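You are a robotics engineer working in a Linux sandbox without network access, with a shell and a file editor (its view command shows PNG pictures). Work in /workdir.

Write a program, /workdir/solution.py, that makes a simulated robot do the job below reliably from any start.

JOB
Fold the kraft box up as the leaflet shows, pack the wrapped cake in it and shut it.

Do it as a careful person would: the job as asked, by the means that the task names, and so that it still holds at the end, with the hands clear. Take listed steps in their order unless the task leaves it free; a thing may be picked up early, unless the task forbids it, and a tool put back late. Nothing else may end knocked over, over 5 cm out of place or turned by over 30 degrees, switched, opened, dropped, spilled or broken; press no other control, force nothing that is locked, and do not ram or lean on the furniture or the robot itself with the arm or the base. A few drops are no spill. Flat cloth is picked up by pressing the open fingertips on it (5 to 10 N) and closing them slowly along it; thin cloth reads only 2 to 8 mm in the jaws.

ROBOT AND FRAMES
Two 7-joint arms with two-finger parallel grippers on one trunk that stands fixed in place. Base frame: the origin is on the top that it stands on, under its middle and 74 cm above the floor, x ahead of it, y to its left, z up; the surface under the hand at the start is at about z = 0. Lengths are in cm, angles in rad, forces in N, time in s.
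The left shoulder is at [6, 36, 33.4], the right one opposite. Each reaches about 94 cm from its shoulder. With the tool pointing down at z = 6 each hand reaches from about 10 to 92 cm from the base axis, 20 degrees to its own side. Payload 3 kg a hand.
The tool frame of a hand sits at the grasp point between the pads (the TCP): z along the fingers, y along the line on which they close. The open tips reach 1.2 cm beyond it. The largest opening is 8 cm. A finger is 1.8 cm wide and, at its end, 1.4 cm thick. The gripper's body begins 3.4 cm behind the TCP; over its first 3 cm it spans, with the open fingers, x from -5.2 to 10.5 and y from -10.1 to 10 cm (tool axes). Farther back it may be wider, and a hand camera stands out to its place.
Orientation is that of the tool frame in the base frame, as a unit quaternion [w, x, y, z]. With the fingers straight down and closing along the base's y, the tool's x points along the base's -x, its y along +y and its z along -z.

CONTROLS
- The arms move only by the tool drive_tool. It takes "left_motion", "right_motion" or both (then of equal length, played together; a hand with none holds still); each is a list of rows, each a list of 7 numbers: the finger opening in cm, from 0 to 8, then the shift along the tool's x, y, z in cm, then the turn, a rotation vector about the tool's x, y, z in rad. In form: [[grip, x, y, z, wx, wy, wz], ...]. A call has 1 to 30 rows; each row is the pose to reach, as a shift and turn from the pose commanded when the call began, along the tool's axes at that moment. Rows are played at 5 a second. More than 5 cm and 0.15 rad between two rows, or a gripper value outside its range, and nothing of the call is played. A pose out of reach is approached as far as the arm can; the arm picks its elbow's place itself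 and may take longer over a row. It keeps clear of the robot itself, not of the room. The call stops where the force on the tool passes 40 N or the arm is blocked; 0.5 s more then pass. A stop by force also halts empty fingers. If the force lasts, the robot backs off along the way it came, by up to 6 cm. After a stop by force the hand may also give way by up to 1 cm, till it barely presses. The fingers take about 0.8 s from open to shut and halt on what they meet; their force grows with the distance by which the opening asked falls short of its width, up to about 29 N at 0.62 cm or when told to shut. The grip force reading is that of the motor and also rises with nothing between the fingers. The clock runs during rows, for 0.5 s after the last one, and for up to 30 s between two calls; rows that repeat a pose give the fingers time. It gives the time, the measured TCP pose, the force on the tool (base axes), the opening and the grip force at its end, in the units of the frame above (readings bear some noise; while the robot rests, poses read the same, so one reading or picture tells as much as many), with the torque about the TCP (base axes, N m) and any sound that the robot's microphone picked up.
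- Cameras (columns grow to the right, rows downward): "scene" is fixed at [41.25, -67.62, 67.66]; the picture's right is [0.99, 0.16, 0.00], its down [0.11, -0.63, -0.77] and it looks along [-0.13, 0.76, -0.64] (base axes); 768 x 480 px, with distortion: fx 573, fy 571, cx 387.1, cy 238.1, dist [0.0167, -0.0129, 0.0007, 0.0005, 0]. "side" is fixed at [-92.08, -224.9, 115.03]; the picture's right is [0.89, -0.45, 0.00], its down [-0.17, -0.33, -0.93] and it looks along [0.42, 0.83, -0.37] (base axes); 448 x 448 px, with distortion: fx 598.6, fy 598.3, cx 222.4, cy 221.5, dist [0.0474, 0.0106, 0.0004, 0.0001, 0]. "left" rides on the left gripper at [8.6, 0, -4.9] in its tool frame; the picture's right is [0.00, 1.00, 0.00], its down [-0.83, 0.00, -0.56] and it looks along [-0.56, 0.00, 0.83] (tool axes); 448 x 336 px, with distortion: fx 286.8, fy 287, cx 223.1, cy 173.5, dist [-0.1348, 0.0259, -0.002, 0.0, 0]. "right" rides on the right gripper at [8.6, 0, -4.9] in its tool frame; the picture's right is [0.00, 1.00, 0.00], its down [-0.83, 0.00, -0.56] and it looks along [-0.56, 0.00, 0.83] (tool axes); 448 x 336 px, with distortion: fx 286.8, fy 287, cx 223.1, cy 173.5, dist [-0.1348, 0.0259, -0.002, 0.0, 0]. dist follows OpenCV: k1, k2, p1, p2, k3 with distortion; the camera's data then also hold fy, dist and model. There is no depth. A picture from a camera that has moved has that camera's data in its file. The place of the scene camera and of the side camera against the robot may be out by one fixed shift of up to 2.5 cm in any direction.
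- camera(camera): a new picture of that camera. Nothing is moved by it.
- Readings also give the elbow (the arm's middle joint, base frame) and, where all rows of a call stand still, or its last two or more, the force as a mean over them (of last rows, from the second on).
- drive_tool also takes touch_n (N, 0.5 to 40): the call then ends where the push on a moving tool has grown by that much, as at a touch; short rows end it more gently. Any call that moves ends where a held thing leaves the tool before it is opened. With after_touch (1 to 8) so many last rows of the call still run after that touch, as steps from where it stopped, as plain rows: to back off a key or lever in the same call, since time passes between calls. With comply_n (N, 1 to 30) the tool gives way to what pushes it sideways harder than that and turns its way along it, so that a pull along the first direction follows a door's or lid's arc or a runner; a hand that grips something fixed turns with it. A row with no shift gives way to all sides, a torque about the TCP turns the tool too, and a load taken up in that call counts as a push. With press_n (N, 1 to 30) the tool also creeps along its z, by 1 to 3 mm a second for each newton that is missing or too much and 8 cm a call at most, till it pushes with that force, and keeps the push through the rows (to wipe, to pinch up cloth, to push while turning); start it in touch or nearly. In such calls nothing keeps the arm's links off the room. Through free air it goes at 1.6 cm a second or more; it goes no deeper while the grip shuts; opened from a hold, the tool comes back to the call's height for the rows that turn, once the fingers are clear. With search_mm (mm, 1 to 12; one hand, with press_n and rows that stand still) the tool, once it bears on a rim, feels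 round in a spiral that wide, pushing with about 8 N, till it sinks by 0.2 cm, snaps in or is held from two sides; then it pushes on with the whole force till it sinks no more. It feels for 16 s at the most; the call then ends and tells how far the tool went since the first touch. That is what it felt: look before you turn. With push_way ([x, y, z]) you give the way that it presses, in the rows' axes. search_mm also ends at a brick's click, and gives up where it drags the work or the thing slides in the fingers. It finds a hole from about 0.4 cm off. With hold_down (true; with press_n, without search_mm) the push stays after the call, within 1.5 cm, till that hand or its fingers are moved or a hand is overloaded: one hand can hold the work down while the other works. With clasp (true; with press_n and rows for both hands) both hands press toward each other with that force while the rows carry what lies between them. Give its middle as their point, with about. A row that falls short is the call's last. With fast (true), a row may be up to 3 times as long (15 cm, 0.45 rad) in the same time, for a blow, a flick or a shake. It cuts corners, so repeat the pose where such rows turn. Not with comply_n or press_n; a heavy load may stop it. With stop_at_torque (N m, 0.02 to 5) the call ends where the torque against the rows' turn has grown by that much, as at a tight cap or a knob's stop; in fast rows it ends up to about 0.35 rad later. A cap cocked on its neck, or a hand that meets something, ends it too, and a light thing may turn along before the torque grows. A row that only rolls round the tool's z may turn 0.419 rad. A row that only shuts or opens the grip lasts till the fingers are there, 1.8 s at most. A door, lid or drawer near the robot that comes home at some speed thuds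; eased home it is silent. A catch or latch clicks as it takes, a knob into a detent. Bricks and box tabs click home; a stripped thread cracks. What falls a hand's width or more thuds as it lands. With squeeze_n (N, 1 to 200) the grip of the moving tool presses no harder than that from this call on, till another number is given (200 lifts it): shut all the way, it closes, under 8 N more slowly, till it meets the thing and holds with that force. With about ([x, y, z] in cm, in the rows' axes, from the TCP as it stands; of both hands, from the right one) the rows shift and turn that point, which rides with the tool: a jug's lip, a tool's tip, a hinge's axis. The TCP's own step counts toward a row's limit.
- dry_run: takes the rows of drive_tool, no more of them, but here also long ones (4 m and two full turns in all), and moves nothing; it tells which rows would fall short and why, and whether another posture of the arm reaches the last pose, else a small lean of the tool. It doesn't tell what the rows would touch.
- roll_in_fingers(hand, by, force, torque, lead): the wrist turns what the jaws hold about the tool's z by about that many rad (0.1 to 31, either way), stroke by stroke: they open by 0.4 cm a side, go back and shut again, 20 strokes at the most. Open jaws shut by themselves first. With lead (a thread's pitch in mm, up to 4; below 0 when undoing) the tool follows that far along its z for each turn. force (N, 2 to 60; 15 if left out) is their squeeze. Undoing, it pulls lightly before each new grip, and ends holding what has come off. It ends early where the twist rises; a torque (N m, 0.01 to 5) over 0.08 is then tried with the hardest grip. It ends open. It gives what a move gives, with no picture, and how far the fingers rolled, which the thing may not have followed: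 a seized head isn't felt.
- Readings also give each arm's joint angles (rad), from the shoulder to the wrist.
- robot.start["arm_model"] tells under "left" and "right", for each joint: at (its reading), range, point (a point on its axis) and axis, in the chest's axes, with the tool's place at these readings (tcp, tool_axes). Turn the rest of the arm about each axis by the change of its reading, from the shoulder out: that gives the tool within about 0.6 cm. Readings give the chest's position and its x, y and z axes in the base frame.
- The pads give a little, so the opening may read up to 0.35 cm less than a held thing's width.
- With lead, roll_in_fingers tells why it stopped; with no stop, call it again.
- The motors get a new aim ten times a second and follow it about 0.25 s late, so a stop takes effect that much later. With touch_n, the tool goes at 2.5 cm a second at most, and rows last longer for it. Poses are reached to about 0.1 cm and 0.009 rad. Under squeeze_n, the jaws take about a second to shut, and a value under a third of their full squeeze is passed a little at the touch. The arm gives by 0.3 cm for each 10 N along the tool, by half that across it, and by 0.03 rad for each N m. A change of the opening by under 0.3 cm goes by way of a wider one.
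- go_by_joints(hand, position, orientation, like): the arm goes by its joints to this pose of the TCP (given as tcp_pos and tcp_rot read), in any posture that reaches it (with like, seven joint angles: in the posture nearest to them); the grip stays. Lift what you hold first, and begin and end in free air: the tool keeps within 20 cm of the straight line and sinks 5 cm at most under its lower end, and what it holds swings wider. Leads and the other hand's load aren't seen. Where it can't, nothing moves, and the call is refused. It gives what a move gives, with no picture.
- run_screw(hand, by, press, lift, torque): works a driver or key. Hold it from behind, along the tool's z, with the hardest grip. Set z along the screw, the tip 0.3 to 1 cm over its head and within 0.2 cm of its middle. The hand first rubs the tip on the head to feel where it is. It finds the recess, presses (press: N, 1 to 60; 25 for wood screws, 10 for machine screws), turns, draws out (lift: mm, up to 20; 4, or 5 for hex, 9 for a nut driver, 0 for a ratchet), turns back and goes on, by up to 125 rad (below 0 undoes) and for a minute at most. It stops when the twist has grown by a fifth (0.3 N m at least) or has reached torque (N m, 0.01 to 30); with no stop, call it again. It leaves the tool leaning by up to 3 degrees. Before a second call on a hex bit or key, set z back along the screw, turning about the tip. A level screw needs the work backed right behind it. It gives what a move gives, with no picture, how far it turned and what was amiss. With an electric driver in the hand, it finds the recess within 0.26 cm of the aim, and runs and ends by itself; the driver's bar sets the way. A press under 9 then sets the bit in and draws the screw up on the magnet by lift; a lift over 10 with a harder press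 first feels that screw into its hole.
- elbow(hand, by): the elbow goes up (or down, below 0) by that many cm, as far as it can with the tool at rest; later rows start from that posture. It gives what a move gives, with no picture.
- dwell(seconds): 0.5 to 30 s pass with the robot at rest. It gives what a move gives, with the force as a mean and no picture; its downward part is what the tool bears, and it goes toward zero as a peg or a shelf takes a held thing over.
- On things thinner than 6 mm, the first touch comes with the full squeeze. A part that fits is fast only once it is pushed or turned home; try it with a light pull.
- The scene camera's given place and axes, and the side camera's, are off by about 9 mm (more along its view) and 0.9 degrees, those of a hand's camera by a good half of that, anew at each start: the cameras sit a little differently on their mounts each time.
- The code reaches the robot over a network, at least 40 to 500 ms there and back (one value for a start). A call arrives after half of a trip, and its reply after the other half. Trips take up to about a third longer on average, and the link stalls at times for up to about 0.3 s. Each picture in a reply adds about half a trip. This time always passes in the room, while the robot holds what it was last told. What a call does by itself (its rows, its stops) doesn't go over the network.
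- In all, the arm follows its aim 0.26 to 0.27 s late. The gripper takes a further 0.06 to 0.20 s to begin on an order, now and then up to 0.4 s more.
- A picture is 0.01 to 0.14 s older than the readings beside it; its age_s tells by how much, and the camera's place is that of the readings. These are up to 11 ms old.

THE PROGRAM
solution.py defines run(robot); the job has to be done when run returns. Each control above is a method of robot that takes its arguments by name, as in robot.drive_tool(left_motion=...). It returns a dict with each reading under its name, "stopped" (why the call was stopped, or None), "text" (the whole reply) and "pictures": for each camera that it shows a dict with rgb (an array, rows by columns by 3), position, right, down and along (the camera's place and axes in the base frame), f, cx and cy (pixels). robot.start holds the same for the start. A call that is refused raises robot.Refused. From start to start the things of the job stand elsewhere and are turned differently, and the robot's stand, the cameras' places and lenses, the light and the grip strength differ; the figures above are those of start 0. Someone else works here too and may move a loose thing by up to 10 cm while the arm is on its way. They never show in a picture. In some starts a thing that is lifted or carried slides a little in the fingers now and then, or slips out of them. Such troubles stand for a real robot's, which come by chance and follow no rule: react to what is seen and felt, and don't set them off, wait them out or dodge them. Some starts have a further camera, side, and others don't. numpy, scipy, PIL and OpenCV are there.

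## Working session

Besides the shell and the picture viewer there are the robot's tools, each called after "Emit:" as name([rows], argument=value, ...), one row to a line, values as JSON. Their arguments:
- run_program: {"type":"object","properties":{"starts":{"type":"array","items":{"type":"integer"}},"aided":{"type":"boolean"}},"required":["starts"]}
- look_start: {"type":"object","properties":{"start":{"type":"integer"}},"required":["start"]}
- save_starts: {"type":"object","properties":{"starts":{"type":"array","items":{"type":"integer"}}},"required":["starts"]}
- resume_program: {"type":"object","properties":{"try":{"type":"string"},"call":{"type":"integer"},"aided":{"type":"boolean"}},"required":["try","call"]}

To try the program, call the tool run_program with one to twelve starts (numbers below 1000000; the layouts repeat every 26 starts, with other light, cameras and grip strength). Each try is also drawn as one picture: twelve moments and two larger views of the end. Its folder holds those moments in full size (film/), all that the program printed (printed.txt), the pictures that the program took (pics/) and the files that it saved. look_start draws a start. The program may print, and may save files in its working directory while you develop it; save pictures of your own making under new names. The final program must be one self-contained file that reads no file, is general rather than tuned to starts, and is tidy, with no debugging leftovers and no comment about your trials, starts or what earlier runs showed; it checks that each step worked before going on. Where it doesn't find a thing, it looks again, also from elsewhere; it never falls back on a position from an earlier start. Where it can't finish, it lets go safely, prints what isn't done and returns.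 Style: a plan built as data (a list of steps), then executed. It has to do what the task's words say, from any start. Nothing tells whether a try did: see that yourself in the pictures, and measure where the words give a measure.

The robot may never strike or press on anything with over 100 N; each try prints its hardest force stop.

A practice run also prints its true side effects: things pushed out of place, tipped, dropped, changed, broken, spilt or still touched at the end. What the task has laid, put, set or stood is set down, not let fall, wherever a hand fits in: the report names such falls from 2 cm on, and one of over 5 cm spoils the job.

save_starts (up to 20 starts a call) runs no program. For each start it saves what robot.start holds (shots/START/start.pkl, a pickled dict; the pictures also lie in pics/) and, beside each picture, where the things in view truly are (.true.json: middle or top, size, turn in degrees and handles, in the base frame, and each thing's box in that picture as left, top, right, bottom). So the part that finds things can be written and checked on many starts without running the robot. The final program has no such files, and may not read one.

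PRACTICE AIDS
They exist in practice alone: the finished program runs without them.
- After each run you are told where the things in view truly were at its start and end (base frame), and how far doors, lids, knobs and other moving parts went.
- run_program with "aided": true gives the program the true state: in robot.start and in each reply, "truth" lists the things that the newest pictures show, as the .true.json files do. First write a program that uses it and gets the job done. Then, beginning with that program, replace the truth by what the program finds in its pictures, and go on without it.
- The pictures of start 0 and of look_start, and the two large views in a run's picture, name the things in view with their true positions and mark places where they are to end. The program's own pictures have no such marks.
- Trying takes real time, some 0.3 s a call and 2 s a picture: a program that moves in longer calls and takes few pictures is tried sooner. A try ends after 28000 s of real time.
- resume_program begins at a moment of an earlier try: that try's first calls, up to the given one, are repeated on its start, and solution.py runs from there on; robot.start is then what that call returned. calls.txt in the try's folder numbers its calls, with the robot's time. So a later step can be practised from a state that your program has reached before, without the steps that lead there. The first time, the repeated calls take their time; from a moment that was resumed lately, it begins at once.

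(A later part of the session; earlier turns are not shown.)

```bash
cd /workdir && cat src/f_see.py src/x_dev.py mk2.py t_a.py
```

```text
# ---------------------------------------------------------------- where to look from

LENS_AT, LENS = vec(8.6, 0, -4.9), np.c_[vec(0, 1, 0), vec(-0.829, 0, -0.559), vec(-0.559, 0, 0.829)]
BODY = np.array(
    [(x, 0, z, 5.6) for x in (0, -7) for z in (3, 8)] + [(-0.4 * (z - 8), 0, z, 3.2) for z in range(12, 90, 4)]
    + [(x, 36 * s, z, 9.8) for s in BOTH for x in (-1, 6) for z in (3, 9)]
    + [(6, 36 * s, z, 8.5) for s in BOTH for z in (17, 25, 33)])


def hidden(eye, points, spheres):
    """Which points lie behind any of the spheres (x, y, z, radius) as seen from the eye."""
    rays, centres = points - eye, spheres[:, :3] - eye
    nearest = unit(rays) @ centres.T
    along = np.clip(nearest, 0, norm(rays, axis=-1, keepdims=True))
    return (dot(centres, centres).T - 2 * along * nearest + along ** 2 < spheres[:, 3] ** 2).any(-1)


def blockers(arms, hand):
    """The spheres of the robot that may come into the view of a hand's camera."""
    spheres = [np.c_[S, RADII][len(HAND) + 2 if name == hand else 0:] for name, S in arms.items()]
    return np.concatenate([BODY, *spheres])


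def finger_spheres(p, R, opening):
    joints = np.array([(0, s * (opening / 2 + y), z) for s in BOTH for y, z in ((0.7, 0.4), (0.9, -0.7), (1.4, -1.9), (1.9, -3.2))])
    return np.c_[p + joints @ R.T, np.full(len(joints), 1.35)]


def viewpoints(target, distances):
    """Tool poses that aim a hand's camera at a target from above."""
    for yaw, tilt, distance in product(range(0, 360, 20), (-20, 0, 17, 32), distances):
        R = yawed(rad(yaw)) @ tool(-UP, EU) @ turn(rad(tilt) * EV)
        yield target - R @ (LENS_AT + distance * LENS @ vec(0, -0.1, 1)), R


def in_sight(p, R, points, spheres):
    """Which points a hand's camera sees from a tool pose."""
    eye = p + R @ LENS_AT
    x, y, z = ((points - eye) @ R @ LENS).T
    return (abs(x) < 0.8 * z) & (y > -0.6 * z) & (y < 0.35 * z) & ~hidden(eye, points, spheres)


# ---------------------------------------------------------------- finding things in pictures

CANVAS = 500, 380
MIDDLE = (vec(*CANVAS) - 1) / 2
CARD_WARMTH = 0.19


class Camera:
    """What is learnt about a hand's camera: how it sits on its mount, and how warm the table looks to it."""

    def __init__(self):
        self.mount, self.table = np.zeros(6), 0.0


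class View:
    """A picture without distortion, as warmth (red against green), which shadows hardly change; the robot is blanked out."""

    def __init__(self, camera, picture, spheres):
        self.camera, self.f, self.eye = camera, picture['f'], vec(*picture['position'])
        self.axes = np.array([picture[name] for name in ('right', 'down', 'along')], float).T
        lens = np.array([[self.f, 0, picture['cx']], [0, picture['fy'], picture['cy']], [0, 0, 1]])
        ideal = np.array([[self.f, 0, MIDDLE[0]], [0, self.f, MIDDLE[1]], [0, 0, 1]])
        maps = cv2.initUndistortRectifyMap(lens, vec(*picture['dist']), None, ideal, CANVAS, cv2.CV_32FC1)
        rgb = cv2.GaussianBlur(np.asarray(picture['rgb'], np.float32), (0, 0), 0.7)
        logs = np.log(cv2.remap(rgb, *maps, cv2.INTER_LINEAR, borderValue=(np.nan,) * 3) + 6)
        pixels = np.stack(np.meshgrid(*(np.arange(1.5, n, 4) for n in CANVAS)), -1)
        rays = np.dstack([(pixels - MIDDLE) / self.f, np.ones(pixels.shape[:2])]) @ self.axes.T
        ground = self.eye + rays * self.eye[2] / np.maximum(-rays[..., 2:], 0.1)
        covered = hidden(self.eye, ground.reshape(-1, 3), spheres).reshape(pixels.shape[:2])
        logs[covered.repeat(4, 0).repeat(4, 1)] = np.nan
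        self.warmth = logs[..., 0] - logs[..., 1]

    def shade(self, level=0.0, gain=1.0, limit=np.inf):
        """Warmth above a level, on a scale with the table at 0, card at 1, the cake near 3 and the tray near -4."""
        return np.clip(gain * ((self.warmth - self.camera.table) / CARD_WARMTH - level), -limit, limit)

    def pixels(self, points):
        mount = self.camera.mount
        X = (points - self.eye - self.axes @ mount[:3]) @ (self.axes @ turn(mount[3:]))
        return self.f * X[..., :2] / np.maximum(X[..., 2:], 0.5) + MIDDLE

    def at(self, image, points):
        return sample(image, self.pixels(points), 0)


def sample(image, pixels, order=1):
    return ndimage.map_coordinates(image, [pixels[..., 1], pixels[..., 0]], order=order, cval=np.nan)


def filled(outlines):
    mask = np.zeros(CANVAS[::-1], np.float32)
    for outline in outlines:
        cv2.fillPoly(mask, [np.int32(np.clip(outline, -2e4, 2e4) * 8)], 1, shift=3)
    return mask


def search(views, pattern, centre, spans, steps):
    """The place near centre at which a pattern (points, weights, level, gain) scores best, and that score per sighting."""
    points, weights, level, gain = pattern
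    images, steps = [view.shade(level, gain, 1) for view in views], vec(*steps)
    ticks = [np.arange(-(span // step), span // step + 1) * step for span, step in zip(spans, steps)]
    places = centre + np.stack(np.meshgrid(*ticks), -1).reshape(-1, 3)
    for level in range(1, 6):
        P = placed(places, points)
        scores = sum(np.nan_to_num(view.at(values, P)) @ weights for view, values in zip(views, images))
        best = places[np.argsort(-scores)[:240 // level ** 2]]
        places = (best[:, None] + np.array(list(product((-1, 0, 1), repeat=3))) * steps / 2 ** level).reshape(-1, 3)
    centre = best[0]
    seen = sum(np.isfinite(view.at(values, placed(centre, points))) @ abs(weights) for view, values in zip(views, images))
    return centre, scores.max() / (seen + 0.2 * abs(weights).sum())


def edge_weights(polygons):
    """A matrix that turns the corners of polygons into points along their edges, and where each polygon's points end."""
    blocks = []
    for corners in polygons:
        own = np.eye(len(corners))
        counts = np.ceil(norm(np.roll(corners, -1, 0) - corners, axis=1) / 0.7).astype(int)
        blocks.append(np.concatenate([np.linspace(a, b, n, endpoint=False) for a, b, n in zip(own, np.roll(own, -1, 0), counts)]))
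    return block_diag(*blocks), np.cumsum([len(block) for block in blocks])[:-1]


def outline_errors(view, image, pixels, ends, reach):
    """The points on a shape's outline, their outward normals, and how far out the picture's edge lies (nan: none found)."""
    outlines = np.split(pixels, ends)
    normals = unit(np.concatenate([np.roll(o, -1, 0) - o for o in outlines])) @ [[0, 1], [-1, 0]]
    mask = filled(outlines)
    side = sample(mask, pixels - 2.5 * normals, 0) - sample(mask, pixels + 2.5 * normals, 0)
    chosen = np.flatnonzero((abs(side) > 0.5) & np.isfinite(sample(image, pixels)))
    normals = normals[chosen] * side[chosen, None]
    profile = sample(image, pixels[chosen, None] + np.arange(-reach - 3.5, reach + 4)[:, None] * normals[:, None])
    drops = profile[:, :-1] - profile[:, 1:]
    windows = np.nan_to_num(np.lib.stride_tricks.sliding_window_view(drops, 7, 1), nan=-9)
    offsets = np.arange(-reach, reach + 1)
    heights = windows @ vec(0.4, 0.8, 1, 1, 1, 0.8, 0.4)
    best = (np.minimum(heights, 0.9) * (1 - 0.5 * abs(offsets) / reach) + 0.1 * windows[..., 3]).argmax(1)
    rows = np.arange(len(chosen))
    mass = np.maximum(windows[rows, best], 0) ** 2
    errors = offsets[best] + mass @ np.arange(-3, 4) / (mass.sum(1) + 1e-9)
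    return chosen, normals, np.where(heights[rows, best] > 0.3, errors, np.nan)


def fit(views, shape, guess, doubt, level=0, sign=1, reaches=(24, 16, 10, 7, 5, 4, 4)):
    """Fit the outline of the polygons shape(x) to the edges of something warm (or cold, by sign).

    Gives x, how uncertain it is, and the share of the outline in view that lies on such an edge."""
    weights, ends = edge_weights(shape(guess))
    images = [view.shade(level, sign, 1.3) for view in views]

    def project(x):
        points = weights @ np.concatenate(shape(x))
        return [view.pixels(points) for view in views]

    x = guess
    for reach in reaches:
        nudged = [project(x + 0.01 * step) for step in np.diag(doubt)]
        slopes, errors = [], []
        for k, pixels in enumerate(project(x)):
            chosen, normals, found = outline_errors(views[k], images[k], pixels, ends, reach)
            slopes.append(np.array([((moved[k] - pixels)[chosen] * normals).sum(1) for moved in nudged]).T / 0.01)
            errors.append(found)
        slopes, errors = np.concatenate(slopes), np.concatenate(errors)
        J, e, step = slopes[np.isfinite(errors)], errors[np.isfinite(errors)], np.zeros(len(x))
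        for _ in range(5):
            trust = 0.1 / (1 + ((e - J @ step) / (0.3 * reach)) ** 2) ** 2 / max(1, reach / 7) ** 2
            spread = np.linalg.inv(J.T @ (trust[:, None] * J) + np.eye(len(x)))
            step = spread @ (J.T @ (trust * e) + (guess - x) / doubt)
        x = x + doubt * step
    shape(x)
    return x, doubt * np.sqrt(np.diag(spread)), (abs(e - J @ step) < 2.5).sum() / (len(errors) + 5)


def block(size, place):
    """The faces of a block at place (x, y, yaw, height of its underside)."""
    low, high = (np.c_[rect(-size[0] / 2, size[0] / 2, -size[1] / 2, size[1] / 2), np.full(4, place[3] + z)] for z in (0, size[2]))
    return [placed(place[:3], face) for face in (high, *(np.array([low[i - 1], low[i], high[i], high[i - 1]]) for i in range(4)))]


def pattern(inside, outside, level, gain):
    """Points that should lie above a level of warmth, and points that should not."""
    return np.array([*inside, *outside]), np.r_[np.ones(len(inside)), np.full(len(outside), -len(inside) / max(len(outside), 1))], level, gain


def ring(u, v, z):
    return np.pad(around(rect(-u, u, -v, v), 3), ((0, 0), (0, 1)), constant_values=z)


def on_leaflet(us, heights):
    return [(u, 13.9 * h - LEAFLET[1] / 2, h * LEAFLET[2]) for u in us for h in heights]


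def card_pattern(angles):
    points = np.concatenate([c.mean(0) + k * (around(c, 2) - c.mean(0)) for c in folded(angles).values() for k in (0.85, 0.4)])
    return pattern(points[np.unique(np.round(points / 3.5), axis=0, return_index=True)[1]], [], 0.62, 5)


TRAY_PATTERN = pattern(ring(5.6, 8.6, 0.9), ring(8, 11, 0), -1.5, -1)
CAKE_PATTERN = pattern([(u, v, 4.8) for u in (-1.8, 0, 1.8) for v in (-5.3, -3.3, 3.3, 5.3)],
                       [*ring(4.5, 8, 4), *((u, v, 4.8) for u in (-1.8, 0, 1.8) for v in (-1, 1))], 1.5, 1)
LEAFLET_PATTERN = pattern(
    on_leaflet((-15, -12, -1.5, 1.5, 12, 15), (0.13, 0.23, 0.42, 0.5, 0.73, 0.77)),
    on_leaflet((-20, -6.8, 6.8, 20), (0.18, 0.46, 0.8)) + on_leaflet((-13.5, 0, 13.5), (0.02, 0.32, 0.62, 0.94)), 0.45, 2)


def fit_box(views, place, angles, doubt=(1.5, 1.5, 0.07)):
    """Fit the box's place and creases; gives how much card the outline covers, how well its edges agree, and the fit."""
    names = list(PANELS)[1:]
    loose = [10 if name in angles and name[0] not in ('outer', 'top', 'inner') else 2 for name in names]

    def shape(x):
        return [placed(x[:3], corners) for corners in folded(dict(zip(names, x[3:]))).values()]

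    x, spread, agreement = fit(views, shape, np.r_[place, [angles.get(name, 0) for name in names]], np.r_[doubt, loose])
    covered = sum(np.nansum(view.shade(0.62, 5, 1) * filled([view.pixels(around(c, 1)) for c in shape(x)])) for view in views)
    return dict(covered=covered, agreement=agreement, place=x[:3], spread=spread[:3], angles=dict(zip(names, x[3:])))


def calibrate(views, cameras, place):
    """Fit the flat blank's place together with the cameras' seats on their mounts."""
    def shape(x):
        for camera, mount in zip(cameras, x[3:].reshape(-1, 6)):
            camera.mount = mount
        return [placed(x[:3], corners) for corners in folded({}).values()]

    seats = np.tile(np.repeat([0.4, 0.007], 3), len(cameras))
    x, _, agreement = fit(views, shape, np.r_[place, 0 * seats], np.r_[2, 2, 0.1, seats])
    return x[:3], agreement


def fit_block(views, size, guesses, level, sign):
    """The best fit of a block from several guesses at its place, and how well its edges agree."""
    fits = [fit(views, partial(block, size), guess, vec(1.5, 1.5, 0.15, 0.1), level, sign) for guess in guesses]
    x, _, agreement = max(fits, key=lambda found: found[2])
    return x[:3], agreement


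def map_room(views, card):
    """The room as the pictures show it, or None where a thing is missing; card: points of the blank."""
    leaflet, sure = search(views, LEAFLET_PATTERN, vec(10, 0, 0), (60, 48, np.pi), (3, 3, rad(10)))
    tray, found = search(views, TRAY_PATTERN, vec(15, 0, 0), (33, 84, np.pi / 2), (2.5, 2.5, rad(18)))
    DEBUG.log('   map_room leaflet %.2f tray %.2f' % (sure, found))
    if sure < 0.25 or found < 0.4:
        return None
    tray = fit_block(views, TRAY, [np.r_[tray, 0]], 0, -1)[0]
    xs, ys, behind = np.arange(-60, 81.0), np.arange(-110, 111.0), np.sign(leaflet[0])
    ground = np.dstack([*np.meshgrid(xs, ys, indexing='ij'), np.zeros((len(xs), len(ys)))])
    shades = np.array([view.at(view.shade(), ground) for view in views])
    plain = np.where(abs(shades - 0.2) < 0.55, shades, np.nan)
    rise = np.convolve(median(plain[:, :, 45:-45].swapaxes(0, 1)), behind * vec(-1, -1, -1, 0, 1, 1, 1), 'same')
    front = xs[np.argmax(np.where((behind * xs < -2) & (behind * xs > -45), rise, -9))]
    back = behind * (behind * placed(leaflet, ring(*LEAFLET[:2] / 2, 0))[:, 0]).max()
    strip = (xs > min(front, back) + 2) & (xs < max(front, back))
    wall = median(shades[:, strip].transpose(2, 0, 1)) < -0.25
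    left, right = (min(abs(ys[wall & (s * ys > 60)]), default=110) - 2 for s in BOTH)
    things = {'leaflet': (leaflet, LEAFLET), 'tray': (tray, TRAY), 'cake': (tray, CAKE + TRAY_FLOOR * UP)}
    odd = strip[:, None] & (abs(ys) < np.where(ys > 0, left, right)) & (np.fmin.reduce(shades) > 0.6) & (cKDTree(card).query(ground)[0] > 5)
    odd &= (block_gap(ground, tray, TRAY) > 2) & (block_gap(ground, leaflet, LEAFLET) > 4)
    odd = ndimage.binary_dilation(ndimage.binary_opening(odd, iterations=2), np.ones((5, 5)))
    for k, (rows, columns) in enumerate(ndimage.find_objects(ndimage.label(odd)[0])):
        x, y = xs[rows], ys[columns]
        things[k] = vec(x.mean(), y.mean(), 0), vec(len(x) - 2, len(y) - 2, 2.5)
    low, high = sorted([back, -85 * behind])
    return Room((low, -right), (high, left), sorted([front, back]), things)


def median(rows):
    """The median of what is known in each row; 0 where nothing is."""
    return np.array([np.median(known) if len(known := row[np.isfinite(row)]) else 0 for row in rows])


import builtins, pickle
SHORT={'front wall':'F','back wall':'B','left front ear':'lfe','right front ear':'rfe','left back ear':'lbe','right back ear':'rbe','left outer wall':'lo','left wall top':'lt','left inner wall':'li','right outer wall':'ro','right wall top':'rt','right inner wall':'ri','lid':'L','left lid wing':'lw','right lid wing':'rw','tuck flap':'T'}
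class Stop(Exception): pass
class Debug:
    def __init__(s): s.cheat=False; s.fails=0; s.patience=3; s.f=None; s.T={}; s.fresh={}; s.n=0; s.pics=True; s.M=[]; s.CK={}; s.step=0; s.Q=[]; s.V=[]; s.tag=''
    def log(s,*a):
        if s.f is None: s.f=open('log.txt','w')
        builtins.print(*a,file=s.f,flush=True)
    def reply(s,r,count=1):
        s.n+=count
        if 'left_tcp_pos' in r: s.Q=s.Q[-1:]+[{h:list(r[h+'_joint angles']) for h in SIDE}]
        tr=r.get('truth') or []
        s.fresh={x['name']:x for x in (tr['things'] if isinstance(tr,dict) else tr)}; s.T.update(s.fresh)
        for l in r.get('text','').split('\n'):
            if l and 'as much as was asked' not in l and not l.startswith(('left_','right_','chest','time_s','right joints','left joints','truth','picture','stops so','hardest press','taken')): s.log('   !!',l[:200])
    def motion(s,rig,m,o):
        if rig.last['stopped'] and 'touch' not in rig.last['stopped'] or 'out of reach' in rig.last['text']: s.log('   ??',s.gaps(s.Q[-1]))
        s.M.append((s.n,s.Q,m,o)); pickle.dump(s.M,open('motions.pkl','wb'))
    def mark(s,job,mid=None):
        d={k:v for k,v in job.__dict__.items() if k not in('rig','room','cameras')}
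        s.CK[s.n]=pickle.dumps((d,{h:c.__dict__ for h,c in job.cameras.items()},None,job.rig.aim,job.room.__dict__,s.step,mid)); pickle.dump(s.CK,open('ck.pkl','wb'))
    def gaps(s,q):
        A={h:forward(h,np.array(q[h])[None])[2][0] for h in SIDE}
        d=norm(A['left'][:,None]-A['right'],axis=-1)-RADII[:,None]-RADII; i,j=np.unravel_index(d.argmin(),d.shape); out='arms %.1f %d/%d'%(d.min(),i,j)
        for h in SIDE:
            g=(body_gap(A[h],SIDE[h])-RADII)[:-2]; out+=' | %s body %.1f #%d at %s q %s'%(h[0],g.min(),g.argmin(),A[h][g.argmin()].round(),np.round(q[h],2))
        return out
    def truth_angles(s): return {NAME[SHORT[n[10:]]]:x['now'] for n,x in s.fresh.items() if n[10:] in SHORT}
    def err(s,p):
        if 'kraft box' not in s.fresh: return None
        t=true_place(s.T); return np.r_[(yawed(t[2]).T@(p-t))[:2],np.degrees(wrap(p[2]-t[2]))].round(2)
    def fits(s,job,fits,best):
        s.log('    fits',s.tag,*['%s%.0f/%.2f'%('*'*(f is best),f['covered']/100,f['agreement']) for f in fits],'sd',(best['spread']*[1,1,57]).round(2),'err',s.err(best['place']),
              ' '.join('%s%+.0f'%(KEY[n],best['angles'][n]-a) for n,a in s.truth_angles().items() if abs(best['angles'][n]-a)>6))
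    def judge(s,job,tag,found):
        if tag=='calib': s.log('    calib %.2f'%found['agreement'],s.err(job.place))
        if s.cheat and 'kraft box' in s.fresh:
            job.place=true_place(s.T)
            for n,a in s.truth_angles().items():
                if n in job.state and (n in('front','back','lid','tuck') and not job.held or n[0] in('front ear','back ear') and job.state[n]<65): job.state[n]=round(a)
    def excuse(s,t):
        s.log('EXCUSED',t)
        if not s.cheat: raise Failed(t)
    def room(s,job):
        r=job.room; s.log('room',r.low.round(),r.high.round(),np.round(r.edges),{k:(p*[1,1,57.3]).round(1).tolist() for k,(p,_) in r.things.items()})
    def cake(s,p,q):
        t=s.fresh.get('wrapped cake'); s.log('    cake %.2f'%q,t and np.r_[p[:2]-t['centre'][:2],(np.degrees(p[2])-t['yaw']+90)%180-90].round(2))
    def failed(s,job,t):
        s.log('FAILED',t); s.fails+=1
        if s.fails>s.patience: raise Stop()
    def view(s,job,hand,picture,tag=None):
        s.V.append(dict(n=s.n,step=s.step,tag=tag or s.tag,hand=hand,pic={k:(cv2.imencode('.png',v)[1] if k=='rgb' else v) for k,v in picture.items()},last={k:v for k,v in job.rig.last.items() if k.startswith(('left_','right_'))},fresh=dict(s.fresh),T=dict(s.T),place=job.place,state=dict(job.state),held=job.held,angles=job.angles(),cams={h:dict(c.__dict__) for h,c in job.cameras.items()}))
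        with open('views.pkl','ab') as f: pickle.dump(s.V.pop(),f)
    def angles(s): return ' '.join('%s=%.0f'%(SHORT[n[10:]],x['now']) for n,x in sorted(s.fresh.items()) if n[10:] in SHORT and abs(x['now'])>0.7)
    def state(s,job,tag,h=None):
        h=h or (job.held[0] if job.held else 'left'); Z=yawed(job.place[2]).T; g=job.rig; e=s.err(job.place)
        b=s.fresh.get('kraft box')
        s.log('%3d %-6s'%(s.n,tag),h[0],(Z@(g.measured(h)[0]-job.place*[1,1,0])).round(1),'F',(Z@g.reading(h,'contact_force')).round(0),'g=%.2f'%g.measured(h)[2],'|',s.angles(),('box %s t%s'%(e.round(1),b.get('tilt')) if b else ''),'t=%.0f'%g.last['time_s'],'q3',*['%.2f'%g.reading(k,'joint angles')[2] for k in SIDE],'gap %.1f'%arm_gap(*[posture(k,*g.measured(k)[:2])[2] for k in SIDE]),'real %.1f'%arm_gap(*[g.spheres(k) for k in SIDE]),'dev',*['%.1f'%norm(g.spheres(k)-posture(k,*g.measured(k)[:2])[2],axis=1).max() for k in SIDE])
    def look(s,job,h=None):
        if s.pics:
            for c in ([h] if h else ['scene']): job.rig.call('camera',camera=c)
            if not h: s.log('  ALL',' '.join('%s=%.0f'%(SHORT[n[10:]],x['now']) for n,x in sorted(s.T.items()) if n[10:] in SHORT and abs(x['now'])>0.7))
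DEBUG=Debug()
def true_place(T):
    t=T['kraft box']; c=vec(*t['centre'][:2],0); yaw=rad(t['yaw']); best=0
    for n,at in (('lid',None),('tuck flap',None),('back wall',(0,HALF_V)),('front wall',(0,-HALF_V))):
        x=T.get('kraft box '+n)
        if x and at is None and abs(x['pivot'][2]-0.1)<0.06 and n in [k[10:] for k in DEBUG.fresh]:
            d=vec(*x['pivot'])-c
            if norm(d)>best: best=norm(d); y2=np.arctan2(d[1],d[0])-np.pi/2
    if best and abs(wrap(y2-yaw))<0.02: yaw=y2
    return c+yaw*UP
NAME={'F':'front','B':'back','L':'lid','T':'tuck',**{a+b:(n,s) for a,s in (('l',-1),('r',1)) for b,n in (('fe','front ear'),('be','back ear'),('w','wing'),('o','outer'),('t','top'),('i','inner'))}}
KEY={v:k for k,v in NAME.items()}
import sys,glob,base64,pickle
# mk2.py main.py [run call [move index]]
s=''.join(open(f).read() for f in sorted(glob.glob('src/[a-x]_*.py')))+'\n'
a=sys.argv[2:]; ck=None
if a:
    C=pickle.load(open(glob.glob('runs/%s*/ck.pkl'%a[0].replace(':','_start'))[0],'rb')); n=int(a[1])
    if n not in C: print(sorted(C))
    print(pickle.loads(C[n])[5:]); ck=base64.b64encode(C[n]).decode(),n,int(a[2]) if a[2:] else None
import os
s+='CHEAT=%r\n'%bool(os.environ.get('CHEAT'))+'CK=%r\n'%(ck,)+open(sys.argv[1]).read()
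open('solution.py','w').write(s); compile(s,'solution.py','exec')
import base64,os,traceback
def run(robot):
    DEBUG.reply(robot.start,0); job=Job(robot); first=0; mid=None; DEBUG.cheat=CHEAT
    try:
        if CK:
            d,cams,_,job.rig.aim,room,first,mid=pickle.loads(base64.b64decode(CK[0])); DEBUG.n=CK[1]; job.__dict__.update(d)
            for h in SIDE: job.cameras[h].__dict__.update(cams[h])
            job.room.__dict__.update(room); DEBUG.state(job,'resume')
        else: job.survey()
        for k,(name,*step) in list(enumerate(PLAN))[first:]:
            DEBUG.step=k
            if mid: job.execute(dict(step[0](job.state,*mid[0]),choice=mid[0]),mid[1],mid[2] if CK[2] is None else CK[2]); mid=None
            job.perform(*step)
        DEBUG.log('DONE'); job.park(*SIDE)
    except (Failed,Stop) as e: DEBUG.log('GAVE UP',e)
    except Exception: DEBUG.log('CRASH',traceback.format_exc())
    DEBUG.log('  ALL',' '.join('%s=%.0f'%(SHORT[n[10:]],x['now']) for n,x in sorted(DEBUG.T.items()) if n[10:] in SHORT and abs(x['now'])>0.7))
```

```bash
cd /workdir && cat src/g_run.py
```

```text
# ---------------------------------------------------------------- doing the job

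class Job:
    """The state of the work: the room, the box's place and creases, and what the hands hold."""

    def __init__(self, robot):
        self.rig, self.cameras = Rig(robot), {hand: Camera() for hand in SIDE}
        self.room, self.state = Room(), {}
        self.place = self.anchor = None  # where the box was seen, and where the hand that holds it takes it to be
        self.held = self.carrying = None  # (hand, grasp) on the box, and (hand, grip) on the cake
        self.random = np.random.default_rng(0)

    def world(self, way, place=None):
        return *posed(self.place if place is None else place, *way[:2]), way[2]

    def angles(self):
        pinched = self.held and self.held[1] not in PRESSES
        return {**self.state, **(while_held(self.state, self.held[1][0]) if pinched else {})}

    def card(self):
        return cKDTree(-99 * UP[None] if self.place is None else placed(self.place, card_points(self.state, self.angles())))

    def arms(self):
        return {hand: self.rig.spheres(hand) for hand in SIDE}

    def free_hands(self):
        return [hand for hand in SIDE if hand != (self.held or self.carrying or [None])[0]]

    def check_grip(self, hand, what, least=0.08):
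        if self.rig.measured(hand)[2] < least:
            raise Failed(f'{what} is not between the fingers')

    # ---- free moves

    def path_room(self, hand, corners, card):
        """Room along straight runs in joint space."""
        q = np.concatenate([np.linspace(a, b, 3 + int(norm(b - a) / 0.12)) for a, b in zip(corners, corners[1:])])
        p, R, S = forward(hand, q)
        radii = RADII.copy()
        if self.carrying and self.carrying[0] == hand:
            S[:, :2] = (p + (CAKE_GRIP - 2) * R[..., 2])[:, None] + vec(4.5, -4.5)[:, None] * R[:, None, :, 0]
            radii[:2] = 3.3
        gap = np.minimum.reduce([body_gap(S, SIDE[hand]), self.room.things_gap(S), card.query(S)[0] - 0.5, S[..., 2]]) - radii
        return np.minimum(gap[:, :-2].min(-1), arm_gap(S, self.rig.spheres(OTHER[hand])) - 1)

    def travel(self, hand, way):
        """Bring a free hand to a waypoint in the base frame, clear of everything."""
        q0, q1, card = self.rig.reading(hand, 'joint angles'), posture(hand, *way[:2])[0], self.card()

        def stop(p, R):
            q, spare, _ = posture(hand, p, R)
            return [q] if spare > 0 else []

        def clear(p, R, by):
            return stop(p + by * (self.random.random() * UP - R[:, 2]), R)

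        def detour():
            p, R, _ = forward(hand, (q0 + self.random.random() * (q1 - q0))[None] * [1, 1, 0, 1, 1, 1, 1])
            return stop(p[0] + self.random.normal(0, 7, 3) + 9 * UP, R[0])

        def routes():
            yield []
            for n in range(400):
                rise, drop = (clear(p, R, self.random.uniform(2, 8)) for p, R, _ in (self.rig.measured(hand), way))
                yield [rise, drop, rise + drop][n % 3] if n < 9 else detour() if n < 30 else rise + detour() + drop

        best = -np.inf, None
        for n, stops in enumerate(routes()):
            room = self.path_room(hand, [q0, *stops, q1], card)
            score = room.min() - min(2.5, room[0], room[-1])
            if score > best[0]:
                best = score, stops, room.min()
            if best[0] > -0.3 - n / 150:
                break
        else:
            raise Failed('there is no clear way for an arm')
        DEBUG.log('   travel', hand, 'stops', len(best[1]), 'score %.1f room %.1f' % (best[0], best[2]), n)
        for q in [*best[1], q1]:
            self.rig.jump(hand, q)
        if abs(self.rig.aim[hand][2] - way[2]) > 0.01:
            self.rig.go({hand: [way]})

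    def park(self, *hands):
        for hand in hands:
            way = park_way(hand)
            if norm(self.rig.measured(hand)[0] - way[0]) > 1:
                self.travel(hand, (*way[:2], self.rig.aim[hand][2]))

    # ---- looking

    def snap(self, hand):
        picture = self.rig.call('camera', camera=hand)['pictures'][hand]
        DEBUG.view(self, hand, picture)
        fingers = [finger_spheres(*self.rig.measured(h)) for h in SIDE]
        return View(self.cameras[hand], picture, np.concatenate([blockers(self.arms(), hand), *fingers]))

    def look(self, hands, points, distances=(28, 36), earlier=()):
        """Take a picture from where a hand sees most of the points, from a new side and without a long way."""
        arms, card, options = self.arms(), self.card(), []
        p, R = map(np.array, zip(*viewpoints(points.mean(0), distances)))
        for hand in hands:
            room, S, q = self.room.arm_room(hand, p, R)
            room = np.minimum.reduce([room, arm_gap(S, arms[OTHER[hand]], RADII + SWAY), (card.query(S)[0] - RADII).min(-1) - 1])
            way = norm(q - self.rig.reading(hand, 'joint angles'), axis=1)
            for i in np.flatnonzero((room > 2) & (p[:, 0] > 6)):
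                seen = in_sight(p[i], R[i], points, blockers({**arms, hand: S[i]}, hand)).mean()
                novel = min([norm(rotvec(view.axes.T @ R[i] @ LENS)) for view in earlier], default=0)
                options.append((seen - 0.03 * way[i] + 0.25 * min(novel, 1.6), hand, i))
        if not options:
            raise Failed('there is no free place to look from')
        _, hand, i = max(options)
        self.travel(hand, (p[i], R[i], 8))
        return self.snap(hand)

    def leave_start(self):
        """Lift the hands over anything that may stand on the table, and draw them in."""
        S = np.concatenate(list(self.arms().values()))[:, :2]
        self.room = Room(np.minimum(self.room.low, S.min(0) - 6), np.maximum(self.room.high, S.max(0) + 6))
        self.rig.go({hand: [(vec(*p[:2], max(p[2], 32)), R, 8)] for hand, (p, R, _) in self.rig.aim.items()})
        self.park(*sorted(SIDE, key=lambda hand: norm(self.rig.aim[hand][0] - park_way(hand)[0])))
        self.room = Room()

    def survey(self):
        """Look over the whole table, and find the blank, the things and the walls."""
        self.leave_start()
        patch = np.array([(x, y, 0) for x in range(-20, 21, 8) for y in range(-20, 21, 8)])
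        strip = np.array([(x, y, 0) for x in range(0, 25, 2) for y in range(-64, 65, 2)])
        seen = {}
        for _ in range(3):
            DEBUG.tag = 'survey'
            for hand, s in SIDE.items():
                for centre in ((50, 14 * s, 6), (14, 62 * s, 0), (18, 14 * s, 0), (-22, 14 * s, 6)):
                    seen[centre] = self.look([hand], patch + centre, (34, 42, 52, 65), [seen[centre]] if centre in seen else [])
                self.park(hand)
                self.cameras[hand].table = np.nanpercentile([view.at(view.warmth, strip) for view in list(seen.values())[-4:]], 35)
            views = list(seen.values())
            place, sure = search(views, card_pattern({}), vec(12, 0, 0), (24, 36, np.pi), (3, 3, rad(12)))
            blank = placed(place, card_pattern({})[0])
            if sure > 0.45 and (room := map_room(views, blank)):
                self.room, self.place = room, place
                self.calibrate()
                self.room = map_room(views, blank) or room
                DEBUG.room(self)
                return
        raise Failed('the blank, the tray and the leaflet were not all found')

    def calibrate(self):
        """Look at the blank from three sides with each hand, to learn how the cameras sit."""
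        DEBUG.tag = 'calib'
        for _ in range(3):
            views = []
            for hand in SIDE:
                for n, distances in enumerate(((34, 42), (28, 36), (22, 28))):
                    views.append(self.look([hand], placed(self.place, card_points({})), distances, views[len(views) - n:]))
                self.park(hand)
            place = search(views[3:], card_pattern({}), self.place, (14, 14, 0.7), (2, 2, rad(8)))[0]
            self.place, agreement = calibrate(views, list(self.cameras.values()), place)
            DEBUG.judge(self, 'calib', dict(agreement=agreement))
            if agreement > 0.8:
                return
        raise Failed('the blank was not seen clearly')

    def find_box(self, outcome=None):
        """Look at the box until its model fits; tells whether the outcome of a fold fits better than the creases before it."""
        DEBUG.tag = 'find'
        rivals = [self.angles()] + ([{**self.angles(), **outcome}] if outcome else [])
        views = []
        for distances in ((28, 36), (28, 36), (40, 50), (40, 50)):
            views = views[-1:] + [self.look(self.free_hands(), placed(self.place, card_points(*rivals)), distances, views)]
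            fits = [dict(fit_box(views, place, angles), outcome=angles is not rivals[0]) for angles in rivals
                    for place in (self.place, search(views, card_pattern(angles), self.place, (14, 14, 0.7), (2, 2, rad(8)))[0])]
            best = max(fits, key=lambda found: found['covered'])
            DEBUG.fits(self, fits, best)
            if best['agreement'] > 0.6 and best['spread'] @ [1, 1, 12] < 0.6:
                return self.adopt(best, outcome if best['outcome'] else {})
        DEBUG.excuse('the box was not seen clearly')
        return self.adopt(best, outcome if best['outcome'] else {})

    def adopt(self, found, outcome):
        """Take over the place of a fit, and the angles of the free flaps that are yet to be grasped."""
        self.place = found['place']
        self.state.update(outcome or {})
        for name, angle in self.state.items():
            loose = name in ('front', 'back', 'lid', 'tuck') and not self.held
            if loose or name[0] in ('front ear', 'back ear') and angle < 65:
                self.state[name] = round(found['angles'][name])
        DEBUG.judge(self, DEBUG.tag, found)
        return bool(outcome)

    def glance(self, hand):
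        """Check from close by that the box is still where it was seen."""
        DEBUG.tag = 'glance'
        found = fit_box([self.snap(hand)], self.place, self.angles(), (0.4, 0.4, 0.015))
        DEBUG.fits(self, [found], found)
        DEBUG.judge(self, 'glance', found)

    def find_cake(self):
        """Look at the cake and its tray until the cake's model fits."""
        DEBUG.tag = 'cake'
        things, views = self.room.things, []
        for distances in ((24, 32), (28, 36), (40, 50), (40, 50)):
            place = things['cake'][0]
            views = views[-1:] + [self.look(self.free_hands(), placed(place, ring(8, 11, 3)), distances, views)]
            tray, sure = search(views, TRAY_PATTERN, things['tray'][0], (14, 14, np.pi / 2), (2, 2, rad(15)))
            if sure > 0.5:
                things['tray'] = fit_block(views, TRAY, [np.r_[tray, 0]], 0, -1)[0], TRAY
            guesses = place, things['tray'][0], search(views, CAKE_PATTERN, place, (24, 24, np.pi / 2), (1.5, 1.5, rad(15)))[0]
            place, agreement = fit_block(views, CAKE, [np.r_[guess, self.floor(guess)] for guess in guesses], 0, 1)
            DEBUG.cake(place, agreement)
            if agreement > 0.65:
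                things['cake'] = place, CAKE + self.floor(place) * UP
                return
        raise Failed('the cake was not found')

    def floor(self, place):
        """The height of what the cake would stand on at a place."""
        return TRAY_FLOOR * (block_gap(place * [1, 1, 0], *self.room.things['tray']) < 0)

    # ---- holding and sliding the box

    def press(self, hand, way, force, stay=True):
        self.rig.go({hand: [shifted(way, 0.7 * UP)]})
        self.rig.resync(hand)
        self.rig.play({hand: [shifted(way, -0.4 * UP)]}, step=0.2, touch_n=4)
        self.bear(hand, force, stay, 1)

    def bear(self, hand, force, stay=True, rows=8):
        down = (self.rig.aim[hand][1].T @ -UP).tolist()
        self.rig.play({hand: [self.rig.aim[hand]] * rows}, press_n=force, push_way=down, hold_down=stay)
        self.rig.resync(hand)

    def take(self, hand, grasp):
        wide = 0 if grasp in PRESSES else 3 if grasp[0] == 'front' and 'cake' in self.state else 5
        first = press_way(*grasp) if grasp in PRESSES else pinch_path(self.state, grasp)[0]
        self.travel(hand, self.world(backed(first, 7, wide)))
        self.glance(hand)
        self.held, self.anchor = (hand, grasp), self.place
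        if grasp in PRESSES:
            return self.press(hand, self.world(first), 7, stay=False)
        first, *path = map(self.world, pinch_path(self.state, grasp))
        self.rig.go({hand: [shifted(first, 0, wide)]})
        self.rig.go({hand: [first]}, squeeze_n=4)
        DEBUG.state(self, 'take1', hand)
        self.check_grip(hand, 'the flap')
        self.rig.go({hand: path}, step=1)
        self.rig.settle(hand, path[-1])
        self.rig.go({hand: path[-1:]}, squeeze_n=200)
        DEBUG.state(self, 'take3', hand)
        self.check_grip(hand, 'the flap')

    def release(self):
        if self.held:
            (hand, grasp), self.held = self.held, None
            if grasp not in PRESSES:
                path = [self.world(way, self.anchor) for way in pinch_path(self.state, grasp)[:0:-1]]
                self.rig.go({hand: path + [shifted(path[-1], 0, 2 if 'cake' in self.state else 4)] * 3})
            self.rig.go({hand: [backed(self.rig.aim[hand], 7)]})

    def slide(self, hand, grasp, places):
        """Take the box if it is not held like that yet, and lead it through the places."""
        if self.held != (hand, grasp):
            self.release()
            self.park(OTHER[hand])
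            self.take(hand, grasp)
        if len(places) > 1:
            self.park(OTHER[hand])
            way = grasp_way(self.state, grasp)
            if grasp in PRESSES:
                way = shifted(way, (self.rig.aim[hand][0][2] - way[0][2]) * UP)
                path = [self.world(way, self.anchor + 1.15 * (place - places[0])) for place in places[1:]]
                self.rig.go({hand: path}, step=0.8, press_n=7, push_way=(path[0][1].T @ -UP).tolist())
                self.rig.resync(hand)
            else:
                self.rig.go({hand: [self.world(way, place) for place in places[1:]]})
                self.check_grip(hand, 'the flap')
            self.place = self.anchor = places[-1]
        DEBUG.state(self, 'slid')

    def arrange(self, jobs, workers=SIDE):
        """Slide the box to where one of the jobs can be done, and take the hold that it needs."""
        for n in range(8):
            routes = Routes(self.room, self.place, self.state, self.held)
            job, worker, legs, spare = choose(routes, jobs(), 1 + n ** 2, workers)
            DEBUG.log('==', worker, job['choice'], 'spare %.1f' % spare, [(g, (p[-1] * [1, 1, 57.3]).round()) for g, p in legs])
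            legs = [(grasp, places) for grasp, places in legs if len(places) > 1 or job['grasp'] and grasp == legs[-1][0]]
            if not legs or legs[0][0] == self.held and len(legs) == len(legs[0][1]) == 1:
                break
            for k, (grasp, places) in enumerate(legs):
                if k:
                    self.release()
                    self.find_box()
                self.slide(*grasp, places)
                if grasp[1] in PRESSES:
                    break
            if not job['grasp']:
                self.release()
            self.find_box()
            if job['grasp'] and norm((self.place - self.anchor) * [1, 1, 12]) < 1 + n:
                break
        if not job['grasp']:
            self.release()
            self.park(*SIDE)
        return next((fresh for fresh in jobs() if fresh['choice'] == job['choice']), job), worker

    # ---- the cake

    def cake_way(self, grip, place):
        return shifted(self.world(cake_grip(*grip), place), self.floor(place) * UP)

    def pick_cake(self, hand, grip):
        way = self.cake_way(grip, self.room.things['cake'][0])
        self.park(OTHER[hand])
        self.travel(hand, backed(way, 7))
        DEBUG.tag = 'cake glance'
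        self.snap(hand)
        self.rig.go({hand: [way]})
        self.rig.go({hand: [shifted(way, 0, 0)]}, squeeze_n=14)
        DEBUG.state(self, 'cake', hand)
        self.check_grip(hand, 'the cake', 4)
        self.carrying = hand, grip, self.room.things['cake'][0]
        self.room = self.room.without_cake()
        self.rig.go({hand: [shifted(way, 3 * UP, 0)]}, step=1)
        self.check_grip(hand, 'the cake', 4)

    def put_cake(self, place):
        hand, grip, _ = self.carrying
        way = shifted(self.cake_way(grip, place), 0, 0)
        self.travel(hand, shifted(way, 3.5 * UP))
        self.act('touch', {hand: [shifted(way, 1 * UP), shifted(way, -0.8 * UP)]}, force=4)
        self.act('open', {hand: [shifted(way, 0, 8)]})
        self.room.things['cake'] = place, CAKE + self.floor(place) * UP
        self.rig.go({hand: [backed(self.rig.aim[hand], 7)]})

    def pack(self, jobs):
        def best(hands, slanted=False):
            return best_grip(self.room.without_cake(), self.card(), self.room.things['cake'][0], hands, slanted)

        job, hand = self.arrange(jobs, [hand for hand in SIDE if best([hand])[0] > 1] or SIDE)
        self.find_cake()
        if best([hand])[0] < 1:
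            _, first, grip = best(SIDE, True)
            place = resting_place(self.room.without_cake(), self.card(), self.room.things['cake'][0], first, grip, hand)
            DEBUG.log('shift cake', first, grip, place * [1, 1, 57.3])
            self.pick_cake(first, grip)
            self.put_cake(place)
            self.find_cake()
        self.pick_cake(*best([hand])[1:])
        self.execute(job, hand)

    # ---- folds

    def execute(self, job, worker, first=0):
        hands = {'work': worker, 'hold': OTHER[worker]}
        for k, (kind, paths, options) in list(enumerate(job['moves']))[first:]:
            DEBUG.mark(self, (job['choice'], worker, k))
            places = {'work': self.place, 'hold': self.anchor if self.held else self.place}
            paths = {hands[role]: [self.world(way, places[role]) for way in path] for role, path in paths.items()}
            self.act(kind, paths, **options)
            DEBUG.state(self, kind, next(iter(paths), worker))
        if self.held:
            self.check_grip(self.held[0], 'the flap')
        DEBUG.tag = 'after'
        self.find_box(job['after'])
        self.state.update(job['after'])

    def act(self, kind, paths, seconds=0, force=0, step=4.0):
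        hand, path = next(iter(paths.items()), (None, None))
        if kind == 'enter':
            self.travel(hand, path[0])
            self.glance(hand)
        elif kind == 'go':
            self.rig.go(paths, step=step)
        elif kind == 'carry':
            self.rig.go(paths)
            self.check_grip(hand, 'the ear')
        elif kind == 'settle':
            for way in path:
                self.rig.settle(hand, way)
        elif kind == 'press':
            self.press(hand, path[0], 27)
        elif kind == 'bear':
            self.bear(hand, force, False)
        elif kind == 'lift':
            self.rig.go({hand: [shifted(self.rig.aim[hand], 2.5 * UP)] * 2})
            self.rig.resync(hand)
        elif kind == 'pinch':
            self.rig.go({hand: [shifted(path[0], 0, self.rig.aim[hand][2])]}, step=1)
            self.rig.go(paths, squeeze_n=force)
            self.check_grip(hand, 'the ear')
        elif kind == 'touch':
            self.rig.play(paths, step=0.25, touch_n=force)
        elif kind == 'open':
            self.rig.resync(hand)
            self.rig.go({hand: [shifted(self.rig.aim[hand], 0.05 * UP, path[0][2])]}, squeeze_n=200)
            self.carrying = None
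        elif kind == 'click':
            before = self.rig.clicks
            for force in (14, 20, 26):
                self.rig.go({hand: [shifted(path[0], 0.2 * UP, 0.1)] * 4}, squeeze_n=200)
                DEBUG.state(self, 'squeezed', hand)
                self.rig.go({hand: [path[0]] * 2})
                self.rig.play({hand: [shifted(path[0], -1.3 * UP)]}, step=0.15, touch_n=force)
                self.rig.resync(hand)
                if self.rig.clicks >= before + 2:
                    break
            if self.rig.clicks == before:
                raise Failed('the tabs did not click')
        elif kind == 'wait':
            self.rig.call('dwell', seconds=seconds)

    def let_go(self):
        """Put down or let go of whatever is held, and draw the hands back."""
        if self.carrying:
            self.put_cake(self.carrying[2])
        for hand in self.free_hands():
            self.rig.resync(hand)
            way = self.rig.aim[hand]
            if way[0][2] < 16:
                self.rig.play({hand: [shifted(way, 0, max(way[2], 2.5))] * 3 + [backed(way, 7, max(way[2], 2.5))]}, squeeze_n=200)
        self.release()

    def perform(self, build, *choices):
        """Do a step of the plan as often as it is needed, and try again where it fails."""
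        def jobs():
            return variants(build, self.state, *choices)

        failures = 0
        while jobs():
            DEBUG.mark(self)
            DEBUG.log('CK', DEBUG.n, build.__name__)
            try:
                if build is lower_cake:
                    self.pack(jobs)
                else:
                    self.execute(*self.arrange(jobs))
            except Failed as trouble:
                DEBUG.failed(self, trouble)
                failures += 1
                if failures > 2:
                    raise
                self.let_go()
                self.find_box()


TUCK_HOLDS = PINCHES['tuck']
PLAN = [
    ('lift the tuck flap and the front wall', lift_flap, ('tuck', 'front'), (0, 0.5, -0.5, 1, -1), BOTH, STAYS),
    ('raise the front and back walls', raise_walls, TUCK_HOLDS, (-3.5, 3.5), BOTH),
    ('turn the four ears in', turn_ear, TUCK_HOLDS, ('front', 'back'), BOTH, BOTH),
    ('roll the side walls over the ears', roll_side, TUCK_HOLDS, BOTH, BOTH),
    ('pack the cake', lower_cake, BOTH),
    ("fold the lid's wings", fold_wing, TUCK_HOLDS, BOTH, BOTH),
    ('shut the lid', shut_lid, BOTH)]
```

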